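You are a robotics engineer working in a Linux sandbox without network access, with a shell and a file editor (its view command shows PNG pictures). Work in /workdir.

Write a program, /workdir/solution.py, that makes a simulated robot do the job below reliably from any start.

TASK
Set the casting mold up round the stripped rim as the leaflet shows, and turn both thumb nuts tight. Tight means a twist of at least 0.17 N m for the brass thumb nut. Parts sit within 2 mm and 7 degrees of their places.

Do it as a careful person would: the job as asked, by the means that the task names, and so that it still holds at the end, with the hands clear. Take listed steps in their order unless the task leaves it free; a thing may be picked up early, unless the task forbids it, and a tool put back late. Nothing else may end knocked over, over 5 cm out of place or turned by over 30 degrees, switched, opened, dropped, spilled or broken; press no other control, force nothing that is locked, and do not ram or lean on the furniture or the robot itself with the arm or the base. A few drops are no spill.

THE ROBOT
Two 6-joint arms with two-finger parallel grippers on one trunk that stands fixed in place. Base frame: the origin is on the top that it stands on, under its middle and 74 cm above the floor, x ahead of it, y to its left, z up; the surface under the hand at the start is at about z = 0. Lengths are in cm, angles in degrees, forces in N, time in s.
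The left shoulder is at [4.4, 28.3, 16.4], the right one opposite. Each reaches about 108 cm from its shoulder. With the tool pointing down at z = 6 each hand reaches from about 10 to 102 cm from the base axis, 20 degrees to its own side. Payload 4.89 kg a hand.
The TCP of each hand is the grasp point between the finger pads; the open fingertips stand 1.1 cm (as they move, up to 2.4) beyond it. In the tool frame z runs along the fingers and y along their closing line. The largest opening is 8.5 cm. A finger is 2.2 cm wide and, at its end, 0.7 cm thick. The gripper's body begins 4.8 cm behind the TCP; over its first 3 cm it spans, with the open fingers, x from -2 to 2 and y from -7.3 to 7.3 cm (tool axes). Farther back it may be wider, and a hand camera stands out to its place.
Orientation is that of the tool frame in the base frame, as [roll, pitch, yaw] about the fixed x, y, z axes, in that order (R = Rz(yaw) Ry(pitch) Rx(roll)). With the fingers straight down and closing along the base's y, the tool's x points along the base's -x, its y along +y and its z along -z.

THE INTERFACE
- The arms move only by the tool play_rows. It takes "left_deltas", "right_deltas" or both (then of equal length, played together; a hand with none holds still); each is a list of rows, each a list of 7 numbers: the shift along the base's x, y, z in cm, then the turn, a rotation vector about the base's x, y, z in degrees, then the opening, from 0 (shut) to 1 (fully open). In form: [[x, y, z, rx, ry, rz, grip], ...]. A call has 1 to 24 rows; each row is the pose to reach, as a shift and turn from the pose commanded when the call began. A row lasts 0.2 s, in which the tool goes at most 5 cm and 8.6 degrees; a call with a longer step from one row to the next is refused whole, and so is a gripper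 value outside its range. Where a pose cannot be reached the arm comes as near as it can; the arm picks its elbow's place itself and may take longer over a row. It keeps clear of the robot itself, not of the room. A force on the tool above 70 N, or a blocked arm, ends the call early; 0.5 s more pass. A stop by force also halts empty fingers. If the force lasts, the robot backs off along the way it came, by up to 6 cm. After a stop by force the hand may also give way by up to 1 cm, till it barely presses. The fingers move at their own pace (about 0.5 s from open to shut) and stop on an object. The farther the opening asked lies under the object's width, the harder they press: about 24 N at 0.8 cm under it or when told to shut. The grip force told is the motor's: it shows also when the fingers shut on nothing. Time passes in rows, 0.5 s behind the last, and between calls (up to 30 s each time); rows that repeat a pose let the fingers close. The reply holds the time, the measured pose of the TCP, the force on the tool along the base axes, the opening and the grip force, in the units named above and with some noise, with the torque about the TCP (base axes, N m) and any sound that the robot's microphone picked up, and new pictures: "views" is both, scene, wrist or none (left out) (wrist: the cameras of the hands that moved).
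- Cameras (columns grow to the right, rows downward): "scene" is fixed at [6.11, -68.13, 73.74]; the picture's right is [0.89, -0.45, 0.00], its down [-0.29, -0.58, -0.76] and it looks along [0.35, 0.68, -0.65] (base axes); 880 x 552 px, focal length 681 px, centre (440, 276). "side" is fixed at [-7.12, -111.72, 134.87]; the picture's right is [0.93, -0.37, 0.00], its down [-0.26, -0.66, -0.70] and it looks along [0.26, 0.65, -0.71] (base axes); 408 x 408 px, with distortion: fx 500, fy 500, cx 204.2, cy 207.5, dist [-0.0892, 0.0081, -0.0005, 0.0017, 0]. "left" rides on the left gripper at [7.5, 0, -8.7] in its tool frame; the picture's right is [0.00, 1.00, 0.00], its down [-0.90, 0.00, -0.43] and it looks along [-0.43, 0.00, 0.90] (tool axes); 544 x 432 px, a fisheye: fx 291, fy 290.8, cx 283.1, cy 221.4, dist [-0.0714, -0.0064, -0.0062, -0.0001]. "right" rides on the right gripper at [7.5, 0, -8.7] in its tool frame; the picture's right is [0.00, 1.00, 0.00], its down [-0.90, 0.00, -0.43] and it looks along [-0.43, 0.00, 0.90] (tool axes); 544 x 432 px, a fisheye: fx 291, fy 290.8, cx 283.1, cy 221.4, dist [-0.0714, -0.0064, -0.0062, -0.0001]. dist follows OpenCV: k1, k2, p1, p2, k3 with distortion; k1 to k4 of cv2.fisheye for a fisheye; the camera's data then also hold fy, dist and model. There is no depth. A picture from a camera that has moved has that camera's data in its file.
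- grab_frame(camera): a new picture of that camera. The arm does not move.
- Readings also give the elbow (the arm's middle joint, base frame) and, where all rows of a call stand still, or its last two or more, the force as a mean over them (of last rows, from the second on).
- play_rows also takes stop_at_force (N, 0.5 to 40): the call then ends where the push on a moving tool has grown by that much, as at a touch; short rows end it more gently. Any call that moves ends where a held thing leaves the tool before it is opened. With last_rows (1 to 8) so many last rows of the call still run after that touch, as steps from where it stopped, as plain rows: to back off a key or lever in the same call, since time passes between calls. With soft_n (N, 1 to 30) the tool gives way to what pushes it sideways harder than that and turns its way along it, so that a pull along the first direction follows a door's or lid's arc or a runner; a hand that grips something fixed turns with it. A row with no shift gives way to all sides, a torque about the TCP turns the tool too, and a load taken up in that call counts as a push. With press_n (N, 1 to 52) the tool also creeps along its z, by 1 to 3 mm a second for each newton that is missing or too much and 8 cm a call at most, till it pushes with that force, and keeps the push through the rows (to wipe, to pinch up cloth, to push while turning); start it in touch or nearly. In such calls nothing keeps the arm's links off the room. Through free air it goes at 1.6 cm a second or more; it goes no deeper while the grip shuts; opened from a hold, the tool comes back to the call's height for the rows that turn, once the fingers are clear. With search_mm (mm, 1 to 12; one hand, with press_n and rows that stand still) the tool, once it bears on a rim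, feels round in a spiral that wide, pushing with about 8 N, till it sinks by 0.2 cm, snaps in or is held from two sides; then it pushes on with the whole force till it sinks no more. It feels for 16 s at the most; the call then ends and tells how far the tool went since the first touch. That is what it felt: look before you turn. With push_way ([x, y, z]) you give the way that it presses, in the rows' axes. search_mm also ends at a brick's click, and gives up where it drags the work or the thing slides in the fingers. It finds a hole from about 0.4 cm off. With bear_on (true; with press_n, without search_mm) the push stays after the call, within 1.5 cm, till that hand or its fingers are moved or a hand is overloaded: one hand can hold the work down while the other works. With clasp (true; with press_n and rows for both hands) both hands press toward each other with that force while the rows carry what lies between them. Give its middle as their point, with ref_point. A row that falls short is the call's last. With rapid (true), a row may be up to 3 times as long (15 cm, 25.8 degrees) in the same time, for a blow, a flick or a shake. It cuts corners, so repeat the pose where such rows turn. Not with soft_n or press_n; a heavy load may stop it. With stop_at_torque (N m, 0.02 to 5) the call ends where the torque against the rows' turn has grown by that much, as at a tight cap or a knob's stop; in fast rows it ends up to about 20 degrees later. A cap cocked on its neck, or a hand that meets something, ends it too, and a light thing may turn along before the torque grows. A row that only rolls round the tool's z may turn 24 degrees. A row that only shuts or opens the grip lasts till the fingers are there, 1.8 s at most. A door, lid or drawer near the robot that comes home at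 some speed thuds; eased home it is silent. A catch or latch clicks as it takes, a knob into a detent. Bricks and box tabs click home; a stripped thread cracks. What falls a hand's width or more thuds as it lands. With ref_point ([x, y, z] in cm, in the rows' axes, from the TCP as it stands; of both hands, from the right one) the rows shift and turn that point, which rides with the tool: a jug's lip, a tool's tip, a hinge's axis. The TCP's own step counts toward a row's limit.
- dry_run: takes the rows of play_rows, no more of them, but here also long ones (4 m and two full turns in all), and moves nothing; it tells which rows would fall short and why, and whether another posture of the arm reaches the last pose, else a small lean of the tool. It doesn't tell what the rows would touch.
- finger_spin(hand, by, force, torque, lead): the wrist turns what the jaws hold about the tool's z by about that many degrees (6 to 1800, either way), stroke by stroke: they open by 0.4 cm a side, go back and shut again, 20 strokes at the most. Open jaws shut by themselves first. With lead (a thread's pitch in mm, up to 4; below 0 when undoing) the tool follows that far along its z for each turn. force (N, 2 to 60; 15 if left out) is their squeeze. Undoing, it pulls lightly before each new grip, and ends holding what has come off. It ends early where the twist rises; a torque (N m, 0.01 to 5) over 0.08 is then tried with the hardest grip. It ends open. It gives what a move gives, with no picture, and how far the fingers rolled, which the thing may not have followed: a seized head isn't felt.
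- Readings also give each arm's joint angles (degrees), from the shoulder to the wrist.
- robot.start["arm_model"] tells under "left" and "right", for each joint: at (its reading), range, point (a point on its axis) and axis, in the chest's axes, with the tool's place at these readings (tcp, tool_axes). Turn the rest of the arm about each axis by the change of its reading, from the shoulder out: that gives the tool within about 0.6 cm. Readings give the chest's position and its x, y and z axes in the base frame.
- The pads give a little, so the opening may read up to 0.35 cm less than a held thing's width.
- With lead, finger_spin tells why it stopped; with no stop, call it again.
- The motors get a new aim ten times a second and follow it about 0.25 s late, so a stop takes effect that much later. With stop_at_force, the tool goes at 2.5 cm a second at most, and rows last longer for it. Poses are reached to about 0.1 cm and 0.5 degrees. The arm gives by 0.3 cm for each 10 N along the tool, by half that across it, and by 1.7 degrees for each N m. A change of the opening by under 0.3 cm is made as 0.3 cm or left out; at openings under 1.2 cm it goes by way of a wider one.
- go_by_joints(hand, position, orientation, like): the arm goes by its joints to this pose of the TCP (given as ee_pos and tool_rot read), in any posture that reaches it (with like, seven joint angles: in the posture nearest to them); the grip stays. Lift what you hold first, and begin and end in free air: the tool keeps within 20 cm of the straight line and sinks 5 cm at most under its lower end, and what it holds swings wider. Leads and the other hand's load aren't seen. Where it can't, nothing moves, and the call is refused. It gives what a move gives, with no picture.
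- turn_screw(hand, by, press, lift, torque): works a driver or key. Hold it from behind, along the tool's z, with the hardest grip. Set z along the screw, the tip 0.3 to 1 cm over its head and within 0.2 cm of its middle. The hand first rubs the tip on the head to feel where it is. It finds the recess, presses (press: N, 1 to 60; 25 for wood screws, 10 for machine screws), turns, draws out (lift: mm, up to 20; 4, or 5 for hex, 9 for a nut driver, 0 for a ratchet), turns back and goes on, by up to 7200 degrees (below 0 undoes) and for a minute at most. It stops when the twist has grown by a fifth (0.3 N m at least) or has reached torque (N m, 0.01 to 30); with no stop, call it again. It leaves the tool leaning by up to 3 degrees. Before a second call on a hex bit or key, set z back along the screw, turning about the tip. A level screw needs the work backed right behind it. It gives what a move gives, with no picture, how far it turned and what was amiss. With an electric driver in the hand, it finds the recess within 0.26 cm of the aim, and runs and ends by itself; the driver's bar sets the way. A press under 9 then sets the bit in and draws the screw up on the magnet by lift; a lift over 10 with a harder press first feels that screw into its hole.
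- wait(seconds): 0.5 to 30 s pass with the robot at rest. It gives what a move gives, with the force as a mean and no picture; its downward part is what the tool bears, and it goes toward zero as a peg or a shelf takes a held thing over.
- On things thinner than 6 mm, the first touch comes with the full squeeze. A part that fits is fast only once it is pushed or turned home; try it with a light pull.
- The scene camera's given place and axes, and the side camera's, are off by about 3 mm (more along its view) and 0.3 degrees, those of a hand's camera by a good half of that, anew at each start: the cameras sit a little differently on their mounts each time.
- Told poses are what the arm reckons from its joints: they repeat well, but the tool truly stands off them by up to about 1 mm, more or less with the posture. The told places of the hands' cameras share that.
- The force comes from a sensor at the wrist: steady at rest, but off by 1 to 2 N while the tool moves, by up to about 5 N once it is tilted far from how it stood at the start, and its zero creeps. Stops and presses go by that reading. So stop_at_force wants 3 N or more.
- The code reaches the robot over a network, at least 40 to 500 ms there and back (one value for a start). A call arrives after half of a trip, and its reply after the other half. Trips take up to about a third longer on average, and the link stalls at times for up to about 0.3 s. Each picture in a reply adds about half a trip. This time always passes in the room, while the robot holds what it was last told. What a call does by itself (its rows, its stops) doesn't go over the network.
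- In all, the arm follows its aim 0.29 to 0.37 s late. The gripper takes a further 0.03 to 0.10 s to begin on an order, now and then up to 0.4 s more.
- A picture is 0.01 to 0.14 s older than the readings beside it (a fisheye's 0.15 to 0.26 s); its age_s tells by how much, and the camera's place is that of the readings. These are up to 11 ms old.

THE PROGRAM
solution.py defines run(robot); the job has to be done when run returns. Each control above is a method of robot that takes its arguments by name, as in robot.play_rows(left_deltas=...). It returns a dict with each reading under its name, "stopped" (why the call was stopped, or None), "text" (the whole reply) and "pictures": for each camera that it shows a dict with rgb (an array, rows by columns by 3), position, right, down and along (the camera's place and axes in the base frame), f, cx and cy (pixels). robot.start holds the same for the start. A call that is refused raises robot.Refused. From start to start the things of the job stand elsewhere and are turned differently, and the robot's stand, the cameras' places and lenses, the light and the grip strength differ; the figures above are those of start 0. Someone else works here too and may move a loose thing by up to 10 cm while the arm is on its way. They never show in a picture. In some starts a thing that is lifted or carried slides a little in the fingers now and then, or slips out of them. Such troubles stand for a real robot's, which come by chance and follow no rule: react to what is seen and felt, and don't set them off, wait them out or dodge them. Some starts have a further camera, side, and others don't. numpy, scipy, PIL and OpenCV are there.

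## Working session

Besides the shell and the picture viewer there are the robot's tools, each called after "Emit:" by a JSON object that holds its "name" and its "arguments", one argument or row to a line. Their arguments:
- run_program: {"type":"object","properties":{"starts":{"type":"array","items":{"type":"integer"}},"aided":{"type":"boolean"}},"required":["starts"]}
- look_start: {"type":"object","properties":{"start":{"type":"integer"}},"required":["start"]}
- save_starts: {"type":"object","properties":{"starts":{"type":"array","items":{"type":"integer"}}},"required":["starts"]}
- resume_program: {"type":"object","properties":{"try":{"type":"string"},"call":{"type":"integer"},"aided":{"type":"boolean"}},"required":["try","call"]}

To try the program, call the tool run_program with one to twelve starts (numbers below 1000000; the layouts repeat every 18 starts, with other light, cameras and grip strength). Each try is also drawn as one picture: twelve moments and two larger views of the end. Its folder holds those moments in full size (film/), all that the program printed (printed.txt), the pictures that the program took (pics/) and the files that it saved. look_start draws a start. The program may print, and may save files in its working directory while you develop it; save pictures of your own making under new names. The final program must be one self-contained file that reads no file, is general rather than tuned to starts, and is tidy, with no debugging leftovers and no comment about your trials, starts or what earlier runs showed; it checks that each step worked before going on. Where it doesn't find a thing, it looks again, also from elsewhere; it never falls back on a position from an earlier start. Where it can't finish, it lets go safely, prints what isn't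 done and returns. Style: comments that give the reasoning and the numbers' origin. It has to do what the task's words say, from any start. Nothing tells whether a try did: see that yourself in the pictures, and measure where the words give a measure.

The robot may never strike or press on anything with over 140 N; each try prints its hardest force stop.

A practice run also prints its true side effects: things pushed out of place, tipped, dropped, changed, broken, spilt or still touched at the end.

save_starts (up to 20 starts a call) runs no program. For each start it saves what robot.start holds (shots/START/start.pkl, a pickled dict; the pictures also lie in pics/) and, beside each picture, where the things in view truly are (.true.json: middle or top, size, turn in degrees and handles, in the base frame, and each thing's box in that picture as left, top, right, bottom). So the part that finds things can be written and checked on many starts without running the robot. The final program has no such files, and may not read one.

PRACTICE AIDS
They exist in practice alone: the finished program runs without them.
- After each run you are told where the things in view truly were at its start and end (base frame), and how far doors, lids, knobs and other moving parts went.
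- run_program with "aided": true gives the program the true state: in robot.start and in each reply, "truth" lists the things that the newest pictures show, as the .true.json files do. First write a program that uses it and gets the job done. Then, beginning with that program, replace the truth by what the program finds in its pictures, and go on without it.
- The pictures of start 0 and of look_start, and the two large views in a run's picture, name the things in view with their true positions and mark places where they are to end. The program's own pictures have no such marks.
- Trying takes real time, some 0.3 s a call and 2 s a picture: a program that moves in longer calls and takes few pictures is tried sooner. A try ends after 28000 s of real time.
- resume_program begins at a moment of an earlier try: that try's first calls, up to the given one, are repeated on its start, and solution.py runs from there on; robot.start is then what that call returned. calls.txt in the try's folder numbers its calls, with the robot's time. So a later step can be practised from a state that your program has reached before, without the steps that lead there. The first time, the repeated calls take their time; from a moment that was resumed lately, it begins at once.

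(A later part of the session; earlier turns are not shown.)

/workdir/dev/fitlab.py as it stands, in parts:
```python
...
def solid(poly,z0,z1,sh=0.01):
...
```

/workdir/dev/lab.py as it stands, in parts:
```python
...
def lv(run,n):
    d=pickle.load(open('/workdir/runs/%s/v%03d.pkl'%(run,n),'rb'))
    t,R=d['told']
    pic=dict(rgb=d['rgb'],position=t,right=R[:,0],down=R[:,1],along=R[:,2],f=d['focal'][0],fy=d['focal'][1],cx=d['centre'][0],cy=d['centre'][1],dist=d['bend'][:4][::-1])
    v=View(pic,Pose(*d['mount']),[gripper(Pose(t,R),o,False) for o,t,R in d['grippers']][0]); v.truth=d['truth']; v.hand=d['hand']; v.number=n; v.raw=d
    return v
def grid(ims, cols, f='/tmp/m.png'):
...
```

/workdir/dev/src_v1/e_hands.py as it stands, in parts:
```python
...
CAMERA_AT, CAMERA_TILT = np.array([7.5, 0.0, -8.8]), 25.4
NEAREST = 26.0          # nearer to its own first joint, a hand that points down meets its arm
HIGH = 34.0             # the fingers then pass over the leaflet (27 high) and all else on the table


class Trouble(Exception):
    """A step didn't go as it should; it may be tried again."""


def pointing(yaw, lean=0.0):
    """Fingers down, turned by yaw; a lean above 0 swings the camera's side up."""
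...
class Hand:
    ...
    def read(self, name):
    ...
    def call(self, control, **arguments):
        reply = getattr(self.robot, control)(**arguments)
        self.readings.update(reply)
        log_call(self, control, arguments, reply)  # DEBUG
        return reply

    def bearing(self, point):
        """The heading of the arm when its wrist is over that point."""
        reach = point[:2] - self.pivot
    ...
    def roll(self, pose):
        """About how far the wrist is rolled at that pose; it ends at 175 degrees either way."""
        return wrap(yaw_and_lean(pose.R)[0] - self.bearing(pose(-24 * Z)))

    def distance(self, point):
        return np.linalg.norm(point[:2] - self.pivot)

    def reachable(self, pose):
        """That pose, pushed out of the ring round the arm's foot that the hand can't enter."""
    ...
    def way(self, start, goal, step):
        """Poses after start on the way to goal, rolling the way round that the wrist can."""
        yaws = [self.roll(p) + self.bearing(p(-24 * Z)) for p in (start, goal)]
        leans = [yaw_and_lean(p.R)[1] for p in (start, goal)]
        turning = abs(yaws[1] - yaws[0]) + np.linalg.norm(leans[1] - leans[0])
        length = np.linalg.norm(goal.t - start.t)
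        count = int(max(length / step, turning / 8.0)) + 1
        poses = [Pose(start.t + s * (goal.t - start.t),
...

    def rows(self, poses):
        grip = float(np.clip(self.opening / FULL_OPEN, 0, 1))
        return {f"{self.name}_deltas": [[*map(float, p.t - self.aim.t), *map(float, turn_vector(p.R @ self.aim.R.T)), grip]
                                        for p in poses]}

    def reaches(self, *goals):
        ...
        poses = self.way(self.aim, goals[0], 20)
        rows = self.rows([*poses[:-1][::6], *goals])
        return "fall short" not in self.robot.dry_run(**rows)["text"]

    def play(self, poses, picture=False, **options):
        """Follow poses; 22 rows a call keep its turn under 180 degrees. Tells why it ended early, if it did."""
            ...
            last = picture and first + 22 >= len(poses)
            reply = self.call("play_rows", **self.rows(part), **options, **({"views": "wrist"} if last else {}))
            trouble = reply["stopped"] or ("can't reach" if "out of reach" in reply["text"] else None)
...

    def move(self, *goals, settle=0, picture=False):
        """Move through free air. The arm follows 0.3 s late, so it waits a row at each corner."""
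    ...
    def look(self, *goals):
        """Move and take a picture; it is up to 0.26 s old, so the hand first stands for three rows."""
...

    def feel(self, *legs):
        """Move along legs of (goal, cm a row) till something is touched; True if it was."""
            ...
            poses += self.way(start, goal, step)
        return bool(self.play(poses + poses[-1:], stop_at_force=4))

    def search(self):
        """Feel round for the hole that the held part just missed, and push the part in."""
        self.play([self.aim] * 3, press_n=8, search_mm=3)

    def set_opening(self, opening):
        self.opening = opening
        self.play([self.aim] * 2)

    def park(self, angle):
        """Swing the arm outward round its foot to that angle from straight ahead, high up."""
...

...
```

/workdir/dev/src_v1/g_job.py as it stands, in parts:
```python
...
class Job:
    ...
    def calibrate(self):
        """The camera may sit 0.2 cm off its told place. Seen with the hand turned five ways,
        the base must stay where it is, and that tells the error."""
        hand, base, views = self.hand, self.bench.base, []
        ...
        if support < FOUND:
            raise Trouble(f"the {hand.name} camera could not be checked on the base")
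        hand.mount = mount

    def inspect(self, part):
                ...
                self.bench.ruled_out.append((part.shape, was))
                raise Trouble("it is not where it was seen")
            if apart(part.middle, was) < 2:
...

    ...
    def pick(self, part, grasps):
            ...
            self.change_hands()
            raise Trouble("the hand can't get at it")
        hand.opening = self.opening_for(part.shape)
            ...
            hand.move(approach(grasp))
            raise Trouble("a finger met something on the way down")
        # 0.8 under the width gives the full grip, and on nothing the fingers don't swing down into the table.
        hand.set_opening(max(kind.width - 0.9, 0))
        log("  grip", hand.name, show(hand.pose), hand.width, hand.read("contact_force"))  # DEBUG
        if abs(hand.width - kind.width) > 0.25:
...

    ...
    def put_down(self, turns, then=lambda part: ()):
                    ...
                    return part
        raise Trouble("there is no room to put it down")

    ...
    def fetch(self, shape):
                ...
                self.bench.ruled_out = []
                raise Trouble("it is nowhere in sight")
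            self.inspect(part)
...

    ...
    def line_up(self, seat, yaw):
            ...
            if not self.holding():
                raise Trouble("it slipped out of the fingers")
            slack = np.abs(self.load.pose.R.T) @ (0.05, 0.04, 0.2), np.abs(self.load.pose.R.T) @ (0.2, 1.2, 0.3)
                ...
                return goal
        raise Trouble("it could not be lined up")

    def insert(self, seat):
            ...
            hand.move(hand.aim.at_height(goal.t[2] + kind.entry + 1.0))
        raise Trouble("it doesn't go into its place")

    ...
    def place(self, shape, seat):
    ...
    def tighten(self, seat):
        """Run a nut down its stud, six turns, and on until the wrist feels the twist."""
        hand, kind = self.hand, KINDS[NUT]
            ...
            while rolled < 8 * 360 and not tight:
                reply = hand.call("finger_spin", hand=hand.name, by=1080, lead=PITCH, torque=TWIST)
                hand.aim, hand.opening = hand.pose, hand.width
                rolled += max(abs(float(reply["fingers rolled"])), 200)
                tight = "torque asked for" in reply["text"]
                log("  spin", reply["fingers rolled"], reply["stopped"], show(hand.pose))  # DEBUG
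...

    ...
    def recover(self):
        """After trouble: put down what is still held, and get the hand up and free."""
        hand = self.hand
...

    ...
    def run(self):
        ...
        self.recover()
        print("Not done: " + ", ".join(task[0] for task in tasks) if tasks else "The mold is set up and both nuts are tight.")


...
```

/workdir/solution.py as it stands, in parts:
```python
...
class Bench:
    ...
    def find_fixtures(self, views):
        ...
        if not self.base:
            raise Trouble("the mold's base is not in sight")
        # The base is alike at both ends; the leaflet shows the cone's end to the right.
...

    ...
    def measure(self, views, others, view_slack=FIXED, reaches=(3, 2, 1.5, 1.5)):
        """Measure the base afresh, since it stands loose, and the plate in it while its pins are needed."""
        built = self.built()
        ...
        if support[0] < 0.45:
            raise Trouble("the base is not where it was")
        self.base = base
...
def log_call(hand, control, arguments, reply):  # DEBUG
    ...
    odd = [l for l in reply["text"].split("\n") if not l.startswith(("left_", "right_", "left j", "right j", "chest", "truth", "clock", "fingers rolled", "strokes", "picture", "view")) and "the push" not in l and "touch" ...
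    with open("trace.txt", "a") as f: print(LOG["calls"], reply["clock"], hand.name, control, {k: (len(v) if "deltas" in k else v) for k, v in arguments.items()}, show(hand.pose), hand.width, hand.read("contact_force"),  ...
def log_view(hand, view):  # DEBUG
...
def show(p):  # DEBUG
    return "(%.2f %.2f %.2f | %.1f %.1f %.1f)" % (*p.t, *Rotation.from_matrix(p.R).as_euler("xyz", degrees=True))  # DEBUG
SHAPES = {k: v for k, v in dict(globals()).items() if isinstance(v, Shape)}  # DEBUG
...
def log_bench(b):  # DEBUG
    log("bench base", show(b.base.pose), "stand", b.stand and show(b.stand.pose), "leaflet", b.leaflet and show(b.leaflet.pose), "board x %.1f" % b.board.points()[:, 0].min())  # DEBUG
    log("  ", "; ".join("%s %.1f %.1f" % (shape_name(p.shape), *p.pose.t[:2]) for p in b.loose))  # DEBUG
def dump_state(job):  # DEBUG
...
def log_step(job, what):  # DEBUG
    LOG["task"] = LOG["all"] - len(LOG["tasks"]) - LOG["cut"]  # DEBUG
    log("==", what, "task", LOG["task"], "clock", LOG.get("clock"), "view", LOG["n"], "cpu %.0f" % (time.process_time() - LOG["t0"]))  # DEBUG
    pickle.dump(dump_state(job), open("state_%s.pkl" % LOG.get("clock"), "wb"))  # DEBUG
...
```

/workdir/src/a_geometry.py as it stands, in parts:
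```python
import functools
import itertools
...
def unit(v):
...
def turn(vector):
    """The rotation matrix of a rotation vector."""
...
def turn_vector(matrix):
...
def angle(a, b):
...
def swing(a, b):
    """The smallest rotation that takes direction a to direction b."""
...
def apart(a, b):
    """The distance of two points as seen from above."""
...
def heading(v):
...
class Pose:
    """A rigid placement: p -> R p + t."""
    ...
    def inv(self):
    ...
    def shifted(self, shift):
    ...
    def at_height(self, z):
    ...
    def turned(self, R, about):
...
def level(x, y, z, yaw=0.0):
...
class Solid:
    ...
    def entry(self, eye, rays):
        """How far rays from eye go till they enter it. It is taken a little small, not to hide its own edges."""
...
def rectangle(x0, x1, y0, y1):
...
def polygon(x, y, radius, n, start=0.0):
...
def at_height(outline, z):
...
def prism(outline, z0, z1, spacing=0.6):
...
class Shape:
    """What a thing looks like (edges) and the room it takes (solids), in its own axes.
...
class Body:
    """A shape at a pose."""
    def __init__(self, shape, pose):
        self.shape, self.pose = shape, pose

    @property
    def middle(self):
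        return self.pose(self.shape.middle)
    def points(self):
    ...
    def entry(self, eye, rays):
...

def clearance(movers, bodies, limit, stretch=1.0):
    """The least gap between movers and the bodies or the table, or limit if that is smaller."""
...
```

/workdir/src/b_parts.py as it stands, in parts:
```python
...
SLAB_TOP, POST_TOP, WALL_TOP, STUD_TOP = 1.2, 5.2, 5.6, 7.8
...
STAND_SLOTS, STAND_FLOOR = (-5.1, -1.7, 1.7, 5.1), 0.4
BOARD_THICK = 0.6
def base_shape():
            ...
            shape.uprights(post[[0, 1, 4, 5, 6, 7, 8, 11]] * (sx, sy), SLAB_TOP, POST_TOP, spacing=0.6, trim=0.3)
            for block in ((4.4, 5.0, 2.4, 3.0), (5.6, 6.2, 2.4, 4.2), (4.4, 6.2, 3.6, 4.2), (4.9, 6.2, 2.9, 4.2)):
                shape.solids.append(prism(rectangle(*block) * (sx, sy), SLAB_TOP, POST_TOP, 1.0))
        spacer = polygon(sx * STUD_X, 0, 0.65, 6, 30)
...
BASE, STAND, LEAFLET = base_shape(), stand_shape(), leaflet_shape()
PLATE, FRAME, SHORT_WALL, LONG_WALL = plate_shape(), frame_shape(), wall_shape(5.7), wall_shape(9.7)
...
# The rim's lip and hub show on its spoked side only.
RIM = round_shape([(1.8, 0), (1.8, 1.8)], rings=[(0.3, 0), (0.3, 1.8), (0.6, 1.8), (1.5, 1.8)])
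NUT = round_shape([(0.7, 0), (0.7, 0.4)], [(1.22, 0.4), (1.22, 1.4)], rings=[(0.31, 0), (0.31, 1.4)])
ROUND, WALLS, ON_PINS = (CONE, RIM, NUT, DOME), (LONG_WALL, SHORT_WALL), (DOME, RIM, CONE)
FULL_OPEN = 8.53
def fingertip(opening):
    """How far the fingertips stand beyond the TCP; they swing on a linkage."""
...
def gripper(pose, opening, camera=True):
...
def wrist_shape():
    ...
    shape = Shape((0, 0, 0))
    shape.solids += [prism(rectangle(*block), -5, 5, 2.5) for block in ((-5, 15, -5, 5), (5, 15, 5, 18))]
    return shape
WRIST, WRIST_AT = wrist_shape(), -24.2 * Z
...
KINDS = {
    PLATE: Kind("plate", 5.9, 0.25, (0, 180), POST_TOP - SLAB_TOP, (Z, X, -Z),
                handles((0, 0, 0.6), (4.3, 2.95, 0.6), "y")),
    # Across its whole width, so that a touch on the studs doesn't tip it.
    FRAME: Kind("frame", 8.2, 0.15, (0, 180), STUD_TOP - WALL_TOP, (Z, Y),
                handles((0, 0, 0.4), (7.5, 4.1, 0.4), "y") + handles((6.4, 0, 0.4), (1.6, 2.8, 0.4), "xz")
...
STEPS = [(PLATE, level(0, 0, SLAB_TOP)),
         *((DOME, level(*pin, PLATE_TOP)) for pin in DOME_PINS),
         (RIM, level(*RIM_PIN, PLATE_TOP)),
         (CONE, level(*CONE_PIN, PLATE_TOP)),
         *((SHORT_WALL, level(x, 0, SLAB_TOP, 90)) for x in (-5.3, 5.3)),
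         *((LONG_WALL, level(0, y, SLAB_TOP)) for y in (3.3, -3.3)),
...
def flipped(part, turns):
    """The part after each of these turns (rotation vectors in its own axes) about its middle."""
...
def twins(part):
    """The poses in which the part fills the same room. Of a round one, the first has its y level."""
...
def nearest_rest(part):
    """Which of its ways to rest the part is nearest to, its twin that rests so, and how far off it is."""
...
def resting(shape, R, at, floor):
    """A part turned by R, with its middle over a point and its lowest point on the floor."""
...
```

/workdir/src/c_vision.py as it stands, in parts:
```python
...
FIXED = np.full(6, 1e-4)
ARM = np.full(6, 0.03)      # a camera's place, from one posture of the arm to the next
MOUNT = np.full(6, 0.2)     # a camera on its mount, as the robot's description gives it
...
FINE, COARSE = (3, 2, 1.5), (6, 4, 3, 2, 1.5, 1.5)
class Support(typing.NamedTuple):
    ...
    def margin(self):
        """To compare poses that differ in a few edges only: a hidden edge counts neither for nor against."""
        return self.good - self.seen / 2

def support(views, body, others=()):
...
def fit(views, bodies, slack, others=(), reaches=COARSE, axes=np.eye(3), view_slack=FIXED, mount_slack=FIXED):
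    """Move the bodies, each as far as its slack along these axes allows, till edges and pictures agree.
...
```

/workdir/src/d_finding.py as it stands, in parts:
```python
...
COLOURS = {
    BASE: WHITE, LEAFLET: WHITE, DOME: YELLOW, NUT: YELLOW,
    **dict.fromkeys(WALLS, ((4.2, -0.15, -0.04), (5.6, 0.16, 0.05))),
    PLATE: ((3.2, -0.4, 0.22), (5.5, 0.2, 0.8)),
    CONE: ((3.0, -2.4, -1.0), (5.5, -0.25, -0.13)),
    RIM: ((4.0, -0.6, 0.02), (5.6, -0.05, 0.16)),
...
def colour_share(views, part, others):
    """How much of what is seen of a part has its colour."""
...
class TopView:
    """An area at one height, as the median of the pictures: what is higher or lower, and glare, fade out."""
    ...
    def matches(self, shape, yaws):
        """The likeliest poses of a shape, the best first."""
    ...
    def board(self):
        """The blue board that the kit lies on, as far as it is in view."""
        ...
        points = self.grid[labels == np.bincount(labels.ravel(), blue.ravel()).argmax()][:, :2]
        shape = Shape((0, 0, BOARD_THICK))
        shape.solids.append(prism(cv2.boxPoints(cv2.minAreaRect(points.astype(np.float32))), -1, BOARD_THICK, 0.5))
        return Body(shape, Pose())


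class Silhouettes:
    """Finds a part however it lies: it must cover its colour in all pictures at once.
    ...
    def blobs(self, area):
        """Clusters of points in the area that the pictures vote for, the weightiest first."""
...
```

View /tmp/m.png

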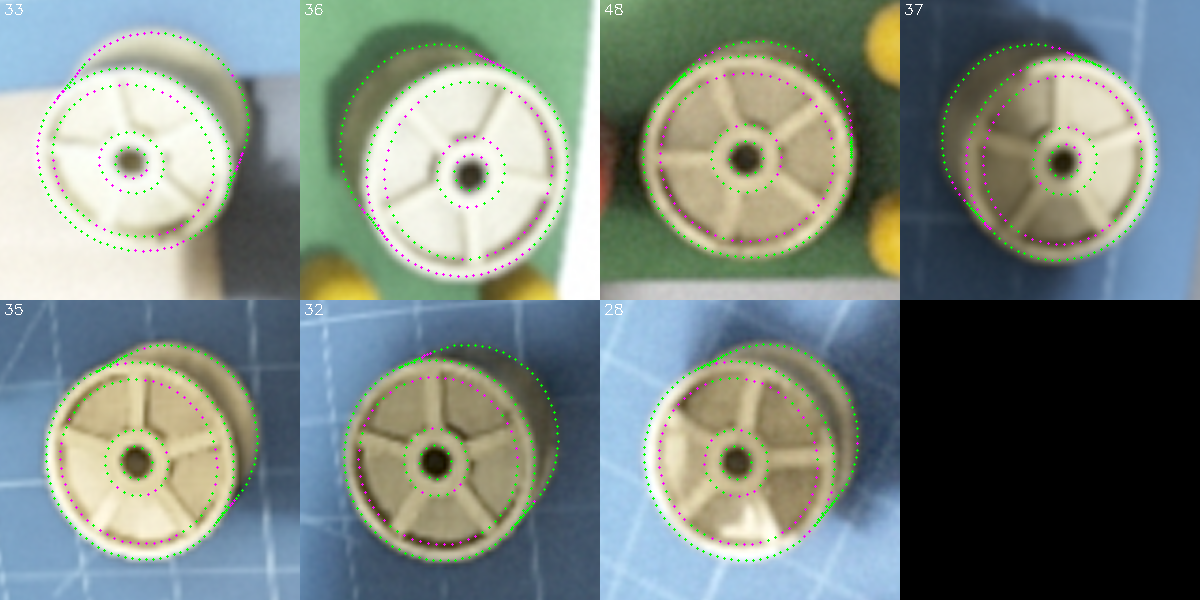

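```bash
cd /workdir; sed -i 's/(0.6, 1.8), (1.5, 1.8)\]/(0.6, 1.8), (1.6, 1.8)]/' src/b_parts.py; sed -i 's|return self.good - self.seen / 2|return self.good - 0.4 * self.seen|' src/c_vision.py
cat > src/f_bench.py <<'E'
# ---------------------------------------------------------------------------
# What is known of the table, and how it is learned from pictures
# ---------------------------------------------------------------------------

TABLE = 7, 57, -48, 44      # the part of the table that is searched: x from, to, y from, to
FOUND, SURE = 0.5, 0.7      # shares of a thing's edges that must show to take it as found, and to look no further

# The slack of a thing that stands flat where it was measured, or only about there;
# of a part that is more or less down in its seat; and of one that may lean on something.
NEAR = np.array([0.2, 0.2, 0.05, 0.12, 0.12, 1.0])
FLAT = np.array([0.8, 0.8, 0.05, 0.1, 0.1, 10])
SEATED = np.array([0.1, 0.1, 0.2, 2, 2, 1])
FREE = np.array([0.6, 0.6, 0.6, 8, 8, 8])


class Trouble(Exception):
    """A step didn't go as it should; it may be tried again."""


class Fit(typing.NamedTuple):
    merit: float
    share: float
    slack: np.ndarray
    part: Body


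def levelled(pose):
    return Pose(pose.t, turn(heading(pose.R[:, 0]) * Z))


def around(point, reach):
    return point[0] - reach, point[0] + reach, point[1] - reach, point[1] + reach


class Bench:
    def __init__(self):
        self.board = self.leaflet = self.base = self.stand = None
        self.sides = []         # the room beyond the board's ends, where other things lie
        self.loose = []         # parts that aren't known to be in place
        self.placed = {}        # for each step that is done, its part's pose in the base's axes
        self.refuted = []       # (shape, point) where a close look showed no such part
        self.stale = True       # the whole table has to be looked over

    def built(self):
        return {step: Body(STEPS[step][0], self.base.pose @ pose) for step, pose in self.placed.items()}

    def things(self, but=None):
        things = [self.board, self.leaflet, self.base, self.stand, *self.loose, *self.built().values()]
        return [thing for thing in things if thing and thing is not but]

    def floors(self, point):
        """The heights of what lies under a point, or within 0.4 cm of that."""
        rays = unit(at_height(np.vstack([(0, 0), polygon(0, 0, 0.4, 6)]), -100))
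        ranges = np.min([thing.entry(point + 100 * Z, rays) for thing in self.things()], 0)
        return {round(max(point[2] + 100 - distance, 0), 1) for distance in ranges}

    def seat(self, step, height=0.0):
        """A step's part in its place. The pins go with the plate, which has a little play in the base."""
        shape, pose = STEPS[step]
        if shape in ON_PINS:
            pose = self.placed.get(0, STEPS[0][1]) @ pose.shifted(-SLAB_TOP * Z)
        return Body(shape, self.base.pose @ pose.shifted(height * Z))

    def over_seat(self, step, part):
        """How high the part stands over its seat; infinite if it is beside that, or askew.
        One that has missed its pin or slots is at least 0.6 cm off, one way or another."""
        seat = self.seat(step)
        off = part.middle - seat.middle
        askew = part.pose.tilt if part.shape in ROUND else min(
            np.linalg.norm(turn_vector(twin.pose.R @ seat.pose.R.T))
            for twin in ([part] if part.shape is PLATE else twins(part)))
        return abs(off[2]) if np.hypot(*off[:2]) < 0.25 and askew < 5 else np.inf

    def accept(self, step, part):
        self.loose.remove(part)
        seat = STEPS[step][1]
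        measured = levelled(self.base.pose.inv() @ part.pose).at_height(seat.t[2])
        self.placed[step] = measured if part.shape is PLATE else seat

    # --- The base, the stand, the board and the leaflet -------------------------

    def find_fixtures(self, views):
        low = TopView(views, TABLE, BOARD_THICK, 0.2)
        self.board = low.board()
        # Things beyond the board's ends aren't measured; they are given 15 cm of height.
        ends = self.board.points()[:, 1]
        self.sides = [block(rectangle(10, 80, end, end + way * 40), 0, 15, 5.0)
                      for end, way in ((ends.max() + 2, 1), (ends.min() - 1, -1))]
        # The leaflet stands behind the work and faces the robot.
        self.leaflet = next((Body(LEAFLET, pose) for pose in low.matches(LEAFLET, range(-30, 31, 2))), None)
        top = TopView(views, TABLE, BOARD_THICK + SLAB_TOP, 0.2)
        base = self.find_fixture(views, BASE, top)
        if not base:
            raise Trouble("the mold's base is not in sight")
        self.base, self.stand = base, self.find_fixture(views, STAND, top)

    def find_fixture(self, views, shape, top):
        for pose in top.matches(shape, range(-180, 0, 4))[:3]:
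            # The base is alike at both ends; these turns put the cone's end to the right, as the leaflet shows it.
            body = Body(shape, pose.at_height(BOARD_THICK))
            within = [Body(STEPS[step][0], body.pose @ seat) for step, seat in self.placed.items() if shape is BASE]
            fit(views, [body], [FLAT], within, view_slack=2 * ARM)
            if support(views, body, within).share > FOUND:
                return body

    def measure(self, views, others, view_slack=FIXED):
        """Measure the base afresh, since it stands loose, and the plate in it while its pins are needed."""
        base, built = Body(BASE, levelled(self.base.pose)), self.built()
        plate = [built.pop(0)] if 0 in built and len(built) < 4 else []
        others = [*built.values(), *others]
        fit(views, [base, *plate], [NEAR, *(NEAR * (0.5, 0.5, 1, 1, 1, 0.7) for _ in plate)], others,
            view_slack=view_slack)
        share = support(views, base, [*plate, *others]).share
        log("  base", views[0].number, show(base.pose), "%.2f" % share)  # DEBUG
        # A part that has fallen onto it may hide much of it.
        if share < 0.4:
            self.stale = True
            raise Trouble("the base is not where it was")
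        self.base = base
        if plate:
            self.placed[0] = levelled(base.pose.inv() @ plate[0].pose).at_height(SLAB_TOP)

    # --- The parts -------------------------------------------------------------------

    def rests(self, part, turns):
        """The part, turned in each of these ways, on each floor under it."""
        floors = self.floors(part.middle)
        return [resting(part.shape, R, part.middle, floor) for R in turns for floor in floors]

    def fitted(self, guess, slack, views):
        """Fit a guess; one that may lean is also tried resting flat. Gives the fits that could be true."""
        shape, others = guess.shape, [thing for thing in self.things() if thing is not self.leaflet]
        part = Body(shape, guess.pose)
        fit(views, [part], [slack], others)
        # Only the pins tell the plate's ends and sides apart, and only lip and hub the rim's.
        if shape in (PLATE, RIM):
            part = max(flipped(part, 180 * np.array([0 * Z, X, Y, Z][:4 if shape is PLATE else 2])),
                       key=lambda part: support(views, part, others).margin + 3 * part.pose.R[2, 2])
        share, colour = support(views, part, others).share, colour_share(views, part, others)
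        # It has to rest on something, and be sunk in nothing but the pins and studs that go into it.
        sunk = min(other.distance(part.points(), 0) for other in others) < -0.45
        afloat = clearance([part], others, 0.5) > 0.45
        refuted = any(shape is other and apart(point, part.middle) < 1.5 for other, point in self.refuted)
        # Parts mostly rest flat, and mostly upright; that decides between fits that are about as good.
        merit = share + 0.5 * colour + 0.1 * (slack is not FREE) + 0.03 * (part.pose.tilt < 5)
        log_guess(part, merit, share, colour, sunk + 2 * afloat, slack is not FREE)  # DEBUG
        if share > FOUND and colour > 0.3 and not (sunk or afloat or refuted):
            yield Fit(merit, share, slack, part)
        if slack is FREE:
            rank, twin, off = nearest_rest(part)
            R = swing(twin.pose.R @ KINDS[shape].ups[rank], Z) @ part.pose.R
            for flat in self.rests(part, [R]) if off < 25 else ():
                yield from self.fitted(flat, FLAT, views)

    def guesses(self, shape, views, area):
        """Groups of guesses with their slack: first upright where the view from above shows the part's
        outline, then in any way where the pictures show its colour."""
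        things = self.things()
        if shape not in WALLS:
            top = TopView(views, area, max(shape.size[2], 1.6), 0.2)
            parts = [Body(shape, pose) for pose in top.matches(shape, [0] if shape in ROUND else range(0, 180, 4))]
            alike = [thing for thing in things if thing is self.leaflet or COLOURS.get(thing.shape) is COLOURS[shape]]
            parts = [part for part in parts if all(thing.distance(part.middle[None], 1) > 0.3 for thing in alike)]
            for part in parts[:3]:
                yield self.rests(part, [part.pose.R]), FREE
        silhouettes = Silhouettes(views, shape, things)
        turns = [turn(yaw * Z) @ swing(up, Z) for up in KINDS[shape].ups for yaw in range(0, 360, 30 if up[0] else 360)]
        for blob in silhouettes.blobs(area):
            parts = silhouettes.poses(blob)
            if parts and shape in ROUND:
                # A small part's outline tells little of how it is turned.
                yield self.rests(parts[0], turns), FLAT
            yield parts, FREE

    def find(self, shape, views, area, hints=(), enough=SURE):
        """Measure a part that is none of the known things: by the hints, else anywhere in the area."""
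        fits = []
        for parts, slack in itertools.chain(hints, self.guesses(shape, views, area)):
            fits += [fitted for part in parts for fitted in self.fitted(part, slack, views)]
            if any(fitted.share > enough and fitted.slack is not FREE for fitted in fits):
                break
        log_fits(shape, views, fits)  # DEBUG
        if fits:
            _, _, slack, part = max(fits, key=lambda fitted: fitted.merit)
            fit(views, [part], [slack], self.things(self.leaflet), FINE, view_slack=ARM)
            return part

    def missing(self, shape):
        """How many parts of this shape are neither placed nor known to lie somewhere."""
        return sum(other is shape for other, _ in STEPS) - sum(thing.shape is shape for thing in self.things())

    def find_parts(self, views):
        """Find, to about 0.3 cm, all parts that aren't placed.
        A small part fits into a big one of its colour, so the big ones go first."""
        self.loose = []
        for y in STAND_SLOTS if self.stand else ():
            walls = [Body(shape, self.stand.pose @ level(0, y, STAND_FLOOR)) for shape in WALLS if self.missing(shape)]
            for wall in walls:
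                fit(views, [wall], [NEAR], [self.stand], FINE)
            shares = [support(views, wall, [self.stand]).share for wall in walls]
            if max(shares, default=0) > FOUND + 0.1:
                self.loose.append(walls[np.argmax(shares)])
        for shape in (PLATE, FRAME, *WALLS, *ROUND):
            while self.missing(shape) and (part := self.find(shape, views, TABLE, enough=FOUND + 0.05)):
                self.loose.append(part)
        self.stale = False

    def review(self, views):
        """A placed part that is plainly gone from its seat, and seen elsewhere, counts as loose again."""
        for step, part in self.built().items():
            pose = self.placed.pop(step)
            gone = support(views, part, self.things()).margin < -15 and colour_share(views, part, self.things()) < 0.3
            moved = gone and self.find(part.shape, views, around(part.middle, 12))
            if moved and self.over_seat(step, moved) > 0.5:
                self.loose.append(moved)
            else:
                self.placed[step] = pose


E
cat > src/g_holds.py <<'E'
# ---------------------------------------------------------------------------
# Ways to hold a part
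# ---------------------------------------------------------------------------

# How far the hand may lean. With the camera on the lower side, that comes near the table sooner.
LEAN, LEAN_ON_CAMERA = 54, 44


class Hold(typing.NamedTuple):
    drawback: float
    tool: Pose
    width: float
    part: Body          # the part, or a twin of it
    up: np.ndarray      # what of it is to point up when it is put down; None if it goes into the mold


def opening_for(width, spare=1.0):
    # On their way to an opening under 1.2 the fingers first go wider.
    return float(np.clip(width + spare, 1.3, FULL_OPEN))


def may_lean(R, up):
    return angle(R[:, 2], -up) < LEAN and angle(R[:, 0], up) < 90 + LEAN_ON_CAMERA


def building_holds(part):
    """The holds with which a part goes into the mold."""
    kind = KINDS[part.shape]
    part = min(twins(part), key=lambda twin: round(twin.pose.tilt))
    # A small part on the table beside the board is taken higher up, where the fingers clear the board.
    tips = [(kind.tip + higher, higher / 2) for higher in (0, 0.45)[:1 + (part.shape in ROUND)]]
    reach = fingertip(kind.width - 0.15)
    holds = [Hold(drawback, part.pose @ Pose(Z * (tip + reach), pointing(yaw)), kind.width, part, None)
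             for tip, drawback in tips for yaw in kind.yaws]
    return [hold for hold in holds if may_lean(hold.tool.R, Z)]


def turning_holds(part, up):
    """The holds with which a part can be taken as it lies, and put down with its direction up pointing up.

    For a quarter turn the hand leans one way to take it and the other way to put it down.
    """
    holds = []
    for twin, (centre, half, axis) in itertools.product(twins(part), KINDS[part.shape].handles):
        later, closing = twin.pose.R @ up, twin.pose.R[:, axis]
        if abs(closing @ later) > 0.1:
            continue
        spans = [np.linspace(-h, h, min(int(h / 0.04), 18) + 1) if k != axis else [0] for k, h in enumerate(half)]
        patch = twin.pose(centre + np.array(list(itertools.product(*spans))))
        for lean in range(-50, 51, 10):
            fingers = turn(lean * closing) @ unit(np.cross(closing, np.cross(closing, later)))
            ways = [np.c_[np.cross(y, fingers), y, fingers] for y in (closing, -closing)]
            ways = [R for R in ways if may_lean(R, Z) and may_lean(R, later)]
            for drawback, tip in pad_places(twin, patch, half[axis], ways[0], later) if ways else ():
                drawback += (abs(lean) + angle(fingers, -Z)) / 300
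                width = 2 * half[axis]
                holds += [Hold(drawback, Pose(tip - fingers * fingertip(width - 0.15), R), width, twin, up) for R in ways]
    return sorted(holds, key=lambda hold: hold.drawback)


def pad_places(part, patch, half_width, R, later):
    """Good places for the middle of the fingertips on a patch of the part, each with its drawback.

    The pads should cover much of the patch, near the part's middle. Their corners have to stay 0.12 over
    what it lies on. Where they reach under what will be its underside, it falls that much when let go.
    """
    flat = (patch - patch[0]) @ R
    low, high = flat.min(0), flat.max(0)
    x, z = (grid.ravel() for grid in np.meshgrid(np.linspace(low[0] - 0.8, high[0] + 0.8, 35),
                                                 np.arange(low[2], min(high[2] + 1.2, low[2] + 3.4), 0.06)))
    tips = patch[0] + x[:, None] * R[:, 0] + z[:, None] * R[:, 2]
    over = lambda up: tips @ up - np.abs(up @ R[:, :2]) @ (1.1, half_width + 1.0) - (part.points() @ up).min() - 0.12
    covered = (np.abs(flat[:, 0] - x[:, None]) < 1.05) & (flat[:, 2] < z[:, None] - 0.03)
    weights = covered / (covered.sum(1, keepdims=True) + 1e-9)
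    # The length of an even spread of points is the root of 12 times their variance.
    length = np.sqrt(12 * np.abs(weights @ flat ** 2 - (weights @ flat) ** 2).sum(1))
    fall = np.maximum(-over(later), 0)
    drawbacks = (1.5 * fall - np.minimum(length, 1.2) + 0.08 * np.linalg.norm(weights @ patch - part.middle, axis=1)
                 + 0.1 * np.maximum(0.3 - over(Z), 0))
    best = {}
    for k in sorted(np.flatnonzero((over(Z) > 0) & (length > 0.3) & (fall < 0.45)), key=lambda k: drawbacks[k]):
        best.setdefault((round(x[k] / 1.5), round(z[k] / 0.5)), (drawbacks[k], tips[k]))
    return list(best.values())


def ways_on(part):
    """Lists of holds, from those that take the part straight to the mold to those that only move it elsewhere."""
    yield building_holds(part)
    for up in KINDS[part.shape].ups:
        yield turning_holds(part, up)


E
python3 - <<'E'
p='src/a_geometry.py'; s=open(p).read()
s=s.replace('''def clearance(''','''def block(outline, z0, z1, spacing):
    shape = Shape((0, 0, z1))
    shape.solids.append(prism(outline, z0, z1, spacing))
    return Body(shape, Pose())


def clearance(''')
s=s.replace('''        self.shape, self.pose = shape, pose

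    @property
    def middle''','''        self.shape, self.pose = shape, pose

    @property
    def middle''')
open(p,'w').write(s)
p='src/d_finding.py'; s=open(p).read()
s=s.replace('''        shape = Shape((0, 0, BOARD_THICK))
        shape.solids.append(prism(cv2.boxPoints(cv2.minAreaRect(points.astype(np.float32))), -1, BOARD_THICK, 0.5))
        return Body(shape, Pose())
''','''        return block(cv2.boxPoints(cv2.minAreaRect(points.astype(np.float32))), -1, BOARD_THICK, 0.5)
''')
open(p,'w').write(s)
p='src/b_parts.py'; s=open(p).read()
s=s.replace("for block in ((4.4, 5.0","for piece in ((4.4, 5.0").replace("prism(rectangle(*block) * (sx, sy)","prism(rectangle(*piece) * (sx, sy)")
s=s.replace("[prism(rectangle(*block), -5, 5, 2.5) for block in","[prism(rectangle(*link), -5, 5, 2.5) for link in")
open(p,'w').write(s)
p='src/e_hands.py'; s=open(p).read()
s=s.replace('''class Trouble(Exception):
    """A step didn't go as it should; it may be tried again."""


''','')
s=s.replace('''        reply = getattr(self.robot, control)(**arguments)
        self.readings.update(reply)
''','''        try:
            reply = getattr(self.robot, control)(**arguments)
        except self.robot.Refused as refusal:
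            raise Trouble(f"{control} was refused: {refusal}") from refusal
        if control != "dry_run":
            self.readings.update(reply)
''')
s=s.replace("pose(-24 * Z)","pose(WRIST_AT)").replace("p(-24 * Z)","p(WRIST_AT)")
s=s.replace('''    def distance(self, point):''','''    def wrist(self, pose):
        centre = pose(WRIST_AT)
        outward = turn((self.bearing(centre) + self.side * 90) * Z) @ X
        back = self.side * unit(np.cross(outward, pose.R[:, 2]))
        return Body(WRIST, Pose(centre, np.c_[back, outward, np.cross(back, outward)]))

    def distance(self, point):''')
s=s.replace('''        return {f"{self.name}_deltas": [[*map(float, p.t - self.aim.t), *map(float, turn_vector(p.R @ self.aim.R.T)), grip]
                                        for p in poses]}''','''        rows = [[*(pose.t - self.aim.t).tolist(), *turn_vector(pose.R @ self.aim.R.T).tolist(), grip] for pose in poses]
        return {f"{self.name}_deltas": rows}''')
s=s.replace('''        rows = self.rows([*poses[:-1][::6], *goals])
        return "fall short" not in self.robot.dry_run(**rows)["text"]''','''        return "fall short" not in self.call("dry_run", **self.rows([*poses[:-1][5::6], *goals]))["text"]''')
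s=s.replace('''    def feel(self, *legs):''','''    def feel(self, *legs, force=4):''').replace("stop_at_force=4))","stop_at_force=force))")
old=s[s.index('    def search(self):'):s.index('    def set_opening')]
s=s.replace(old,'''    def search(self):
        """Feel round for the hole that the held part just missed, and push the part in; True if it was caught.
        A harder push would tip a flat part out of the fingers."""
        return "it sank" in (self.play([self.aim] * 3, press_n=4, search_mm=3) or "")

''')
old=s[s.index('    def park(self, angle):'):]
s=s.replace(old,'''    def swing_to(self, goal):
        """Swing the arm round its foot, high up, to that angle outward from straight ahead."""
        now = self.side * heading(self.aim.t[:2] - self.pivot)
        angles = self.side * np.linspace(max(now, 0), goal, int(abs(goal - max(now, 0)) / 35) + 2)
        stops = [Pose((*(self.pivot + 46 * turn(a * Z)[:2, 0]), HIGH), pointing(a)) for a in angles]
        if abs(goal - now) > 5:
            self.move(self.aim.at_height(HIGH), *stops)


''')
s=s.replace('''HIGH = 34.0 ''','''PARKED = 115            # swung so far outward, an arm leaves the whole table to the other
HIGH = 34.0 ''')
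open(p,'w').write(s)
E
git -C /workdir status >/dev/null 2>&1 || echo nogit; mv src/f_bench.py src/e_bench.py; mv src/e_hands.py src/f_hands.py
cat > src/h_job.py <<'E'
# ---------------------------------------------------------------------------
# The job. One hand works at a time; the other is swung out of its way.
# ---------------------------------------------------------------------------

# From 29 cm up a camera covers about 30 by 60 cm, so these stops show each place three times or more.
SURVEY = (40, 22), (28, 12), (38, 2), (28, -10), (40, -16), (36, -32), (28, -24)
TWIST = 0.25        # N m; half as much again as the 0.17 that is asked
PITCH = 1.0         # mm, of the M6 studs
TRIES = 14          # looks at one part; each leads to one move with it


class Job:
    def __init__(self, robot):
        readings = dict(robot.start)
        self.hand, self.idle = Hand(robot, "left", readings), Hand(robot, "right", readings)
        self.bench = Bench()
        self.load = None        # the held part, with its pose in the tool's axes
        self.hold = None        # how it was taken
        self.failed = []        # the tool's poses in which taking a part went wrong
        self.twisted = {}       # for each nut that is on its thread, whether the wrist felt it go tight

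    # --- Moving and looking ------------------------------------------------------

    def room(self, pose, limit, opening, but=None, stretch=1.0, load=None):
        """The clearance of hand, wrist and load with the tool at that pose."""
        movers = [gripper(pose, opening), self.hand.wrist(pose)]
        movers += [Body(load.shape, pose @ load.pose)] if load else []
        sides = self.bench.sides if angle(pose.R[:, 2], -Z) > 20 else []
        return clearance(movers, self.bench.things(but) + sides, limit, stretch)

    def route(self, goal):
        """Up, across and down, no higher than it takes to pass 1.5 cm clear of everything."""
        hand = self.hand
        if apart(goal.t, hand.aim.t) < 0.5 and np.linalg.norm(turn_vector(goal.R @ hand.aim.R.T)) < 4:
            return (goal,)
        opening = hand.width if self.load else max(hand.width, hand.opening)
        for height in (*np.arange(goal.t[2], HIGH, 1.0), HIGH):
            corners = hand.aim.at_height(max(height, hand.aim.t[2])), goal.at_height(height)
            poses = corners[0], *hand.way(*corners, 2.0)
            if all(self.room(pose, 1.5, opening, load=self.load) >= 1.5 for pose in poses[::-1]):
                break
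        return *corners, goal

    def look_from(self, pose):
        """Take a picture from that pose, or from the nearest that is free and in reach."""
        hand = self.hand
        inward = ((35, 0, 0) - pose.t) * (1, 1, 0)
        for share in (0, 0.1, 0.2, 0.35, 0.5):
            there = hand.reachable(pose.shifted(share * inward))
            while self.bench.base and there.t[2] < HIGH and self.room(there, 2.0, FULL_OPEN) < 2.0:
                there = there.shifted(Z)
            if hand.reaches(there):
                return hand.look(*(self.route(there) if self.bench.base else [there]))
        raise Trouble(f"the {hand.name} hand can't get there to look")

    def look_at(self, body, turned=0):
        """Three pictures from a triangle over the body, so that no edge lies along all lines between them."""
        hand = self.hand
        hand.opening = FULL_OPEN
        roll = np.clip(hand.roll(hand.aim), -100, 100)
        yaw = hand.bearing(body.middle) + roll - np.copysign(turned, roll)
        above = Pose(body.middle, pointing(yaw)).at_height(max(body.points()[:, 2].max() + 7, 11))
        poses = [above @ Pose((x, y, 0)) for x, y in ((0, -7), (-8, 0), (0, 7))]
        if apart(poses[2].t, hand.aim.t) < apart(poses[0].t, hand.aim.t):
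            poses.reverse()
        return [self.look_from(pose) for pose in poses]

    def change_hands(self):
        self.hand.swing_to(PARKED)
        self.hand, self.idle = self.idle, self.hand
        self.hand.swing_to(0)

    # --- Getting to know the table -------------------------------------------------

    def survey(self):
        hand, bench = self.hand, self.bench
        hand.opening = FULL_OPEN
        hand.move(hand.aim.at_height(max(hand.aim.t[2], 29)))
        views = [self.look_from(Pose((x, y, 29), pointing(0))) for x, y in SURVEY]
        bench.find_fixtures(views)
        if not hand.mount:
            self.calibrate()
            for view in views:
                view.pose = view.told @ hand.mount
            bench.find_fixtures(views)
        bench.find_parts(views)
        log_bench(bench)  # DEBUG

    def calibrate(self):
        """The camera may sit 0.2 cm off its told place. Seen with the hand turned five ways,
        the base must stay where it is, and that tells the error."""
        hand, bench, views = self.hand, self.bench, []
        hand.opening = FULL_OPEN
        sight = turn(-(CAMERA_TILT - 5) * Y) @ Z        # a little over the fingers
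        for yaw, lean in ((50, 0), (-10, 0), (-90, 25), (-90, 0), (-130, -15)):
            R = pointing(hand.side * yaw, lean)
            views.append(self.look_from(Pose(bench.base.pose(3 * Z) - R @ (CAMERA_AT + 22 * sight), R)))
        base, others = Body(BASE, levelled(bench.base.pose).at_height(BOARD_THICK)), bench.things(bench.base)
        mount = fit(views, [base], [FLAT], others, (7, 5, *COARSE[1:]), view_slack=ARM, mount_slack=MOUNT)
        share = support(views, base, others).share
        log("mount", hand.name, show(mount), show(base.pose), "%.2f" % share)  # DEBUG
        if share < FOUND:
            bench.stale = True
            raise Trouble(f"the {hand.name} camera could not be checked on the base")
        hand.mount, bench.base = mount, base

    def candidate(self, step):
        """The loose part to use for a step: of two alike the nearer, which may also be in the other's way."""
        bench, shape = self.bench, STEPS[step][0]
        if bench.stale or not any(part.shape is shape for part in bench.loose):
            self.survey()
        parts = [part for part in bench.loose if part.shape is shape]
        if not parts:
            bench.refuted = []
            raise Trouble("it is nowhere in sight")
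        return min(parts, key=lambda part: apart(part.middle, bench.seat(step).middle))

    def inspect(self, step, part):
        """Look at a part from close by, and follow it if it has rolled on or been moved."""
        bench, shape, misses = self.bench, part.shape, 0
        for _ in range(4):
            if self.hand.distance(part.middle) < NEAREST + 0.5:
                self.change_hands()
            if not self.hand.mount:
                self.calibrate()
            views = self.look_at(part, 70 * misses)
            at_mold = bench.base.distance(part.middle[None] * (1, 1, 0) + Z, 2) < 2
            if at_mold:
                bench.measure(views, bench.loose, ARM)
            seats = [bench.seat(step, height) for height in (0, 0.6) if at_mold]
            bench.loose.remove(part)
            found = bench.find(shape, views, around(part.middle, 12 + shape.size[0] / 2),
                               [(seats, SEATED), ([part], FREE)])
            misses += not found
            if misses == 2:
                break
            bench.loose.append(found or part)
            if found and apart(found.middle, part.middle) < 2.5:
                if at_mold:
                    bench.review(views)
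                return found
            part = found or part
        bench.refuted.append((shape, part.middle))
        bench.stale = True
        raise Trouble("it is not where it was seen")

    # --- Picking up and putting down ---------------------------------------------------

    def approach(self, hold):
        """From where the hand comes down: with the fingertips over the part, sliding past the faces to be gripped."""
        closing = hold.tool.R[:, 1]
        up = unit(Z - closing * closing[2])
        lowest = hold.tool(Z * fingertip(hold.width))[2] - np.abs(hold.tool.R[2, :2]) @ (1.1, hold.width / 2 + 1)
        return hold.tool.shifted(up * max(hold.part.points()[:, 2].max() + 0.6 - lowest, 1) / up[2])

    def usable(self, holds, part, least=0.1):
        """The holds with room for the hand, each with the opening to come with; the roomiest and best first.
        Under the fingertips a quarter of the gap will do."""
        hand, rated = self.hand, []
        for hold in holds[:400]:
            if abs(hand.roll(hold.tool)) > 160:
                continue
            for spare in (1.0, 0.5):
                opening = opening_for(hold.width, spare)
                gap = min(self.room(hold.tool, 0.5, width, part, 4.0) for width in (opening, hold.width))
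                if gap > least:
                    break
            else:
                continue
            way = hand.way(hold.tool, self.approach(hold), 1.2)
            if (clearance([gripper(hold.tool, opening)], [hold.part], 0.1) > 0.05
                    and all(self.room(pose, 0.2, opening, part) > least for pose in way)):
                tried = sum(np.linalg.norm(pose(2 * (Y + Z)) - hold.tool(2 * (Y + Z))) < 0.7 for pose in self.failed)
                turning = abs(hand.roll(hold.tool) - hand.roll(hand.aim)) / 4000
                rated.append((hold.drawback - gap - 0.6 * spare + tried + turning, hold, opening))
            if len(rated) == 24:
                break
        return [rest for _, *rest in sorted(rated, key=lambda entry: entry[0])]

    def first_in_reach(self, holds, part, least=0.1):
        return next(((hold, opening) for hold, opening in self.usable(holds, part, least)[:8]
                     if self.hand.reaches(self.approach(hold), hold.tool)), None)

    def choose_hold(self, part):
        """The hold that gets the part furthest on. In a tight place the fingers may have to brush past things."""
        for least, holds in ((least, holds) for least in (0.1, -0.2) for holds in ways_on(part)):
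            if choice := self.first_in_reach(holds, part, least):
                return choice
        if self.idle.distance(part.middle) > NEAREST + 0.5:
            self.change_hands()
        raise Trouble("the hand can't get at it")

    def pick(self, part, hold, opening):
        hand, approach = self.hand, self.approach(hold)
        self.failed.append(hold.tool)
        hand.opening = opening
        hand.move(*self.route(approach), settle=1)
        # A touch just short of the goal is the board's edge or the like under a fingertip; the hold is still good.
        if hand.feel((hold.tool, 0.3)) and np.linalg.norm(hand.pose.t - hold.tool.t) > (0.45 if part.shape in ROUND else 0.2):
            hand.move(approach)
            raise Trouble("a finger met something on the way down")
        # 0.8 under the width gives the full grip, and on nothing the fingers don't swing down into the table.
        hand.set_opening(max(hold.width - 0.9, 0))
        log("  grip", hand.name, show(hand.pose), "width", hold.width, hand.width, hand.read("contact_force"), "up", hold.up)  # DEBUG
        # The pads square the part up and centre it between them; the rest of the hand's error stays.
        error = hand.pose.inv() @ hold.tool
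        held = Pose(error.t * (1, 0, 1), turn(turn_vector(error.R) * Y)) @ hold.tool.inv() @ hold.part.pose
        # No part weighs 3 N, so one that takes 8 N to lift is caught in something.
        lifted = hand.aim.shifted(unit(approach.t - hold.tool.t))
        if abs(hand.width - hold.width) > 0.25 or (hand.feel((lifted, 0.4), force=8) and self.gripping(hold)):
            hand.set_opening(opening)
            hand.move(approach)
            raise Trouble("the fingers didn't get it")
        self.failed.pop()
        self.bench.loose.remove(part)
        self.load, self.hold = Body(part.shape, held), hold
        self.check_load()

    def gripping(self, hold):
        return abs(self.hand.width - hold.width) < 0.3

    def check_load(self):
        if not self.gripping(self.hold):
            raise Trouble("it slipped out of the fingers")

    def let_go(self):
        """Open a little, note where the part is, and draw the fingers up clear of it."""
        hand = self.hand
        part = Body(self.load.shape, hand.pose @ self.load.pose)
        hand.set_opening(opening_for(self.hold.width, 0.6))
        self.load = None
        self.bench.loose.append(part)
        hand.move(self.approach(self.hold._replace(tool=hand.aim, part=part)).shifted(Z))

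    def free_spots(self):
        """Places on the board, those in the open and near the hand first, 4 cm apart."""
        bench, hand = self.bench, self.hand
        spots = at_height(np.mgrid[TABLE[0]:TABLE[1], TABLE[2]:TABLE[3]].reshape(2, -1).T, 0)
        reach = np.linalg.norm(spots[:, :2] - hand.pivot, axis=1)
        spots = spots[(bench.board.shape.solids[0].distance(spots, 10) < -3.5) & (reach > 32) & (reach < 65)]
        gaps = np.min([solid.distance(thing.pose.inv()(spots + Z * thing.pose(solid.middle)[2]), 100)
                       for thing in bench.things(bench.board) for solid in thing.shape.solids], 0)
        merits = np.minimum(gaps, 8) - 0.04 * np.linalg.norm(spots - hand.aim.t, axis=1)
        chosen = []
        for spot in spots[np.argsort(-merits)]:
            if len(chosen) < 14 and all(apart(spot, other) >= 4 for other in chosen):
                chosen.append(spot)
        return chosen

    def put_down(self, up):
        """Put the held part on a free spot of the board, with its direction up pointing up,
        and if possible turned so that the hand can take it on from there."""
        hand, load, bench = self.hand, self.load, self.bench
        R = hand.aim.R @ load.pose.R
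        opening = opening_for(self.hold.width)
        turns = [turn(yaw * Z) @ swing(R @ up, Z) @ R for yaw in sorted(range(-150, 181, 30), key=abs)]
        rank = [tuple(other) for other in KINDS[load.shape].ups].index(tuple(up))
        for picky, spot, R in itertools.product((True, False), self.free_spots(), turns):
            part = resting(load.shape, R, spot, BOARD_THICK)
            goal = part.pose @ load.pose.inv()
            over = goal.shifted(1.5 * Z)
            if (abs(hand.roll(goal)) > 160 or clearance([part], bench.things(bench.board), 1.0, 2.0) < 1.0
                    or self.room(goal.shifted(0.6 * Z), 0.8, opening, bench.board) < 0.8
                    or not hand.reaches(goal.shifted(5 * Z), goal)):
                continue
            if picky and not self.first_in_reach(next(itertools.islice(ways_on(part), rank, None))[:8], None):
                continue
            log("  put down", show(part.pose), "tool", show(goal), "picky", picky)  # DEBUG
            hand.move(*self.route(over))
            self.check_load()
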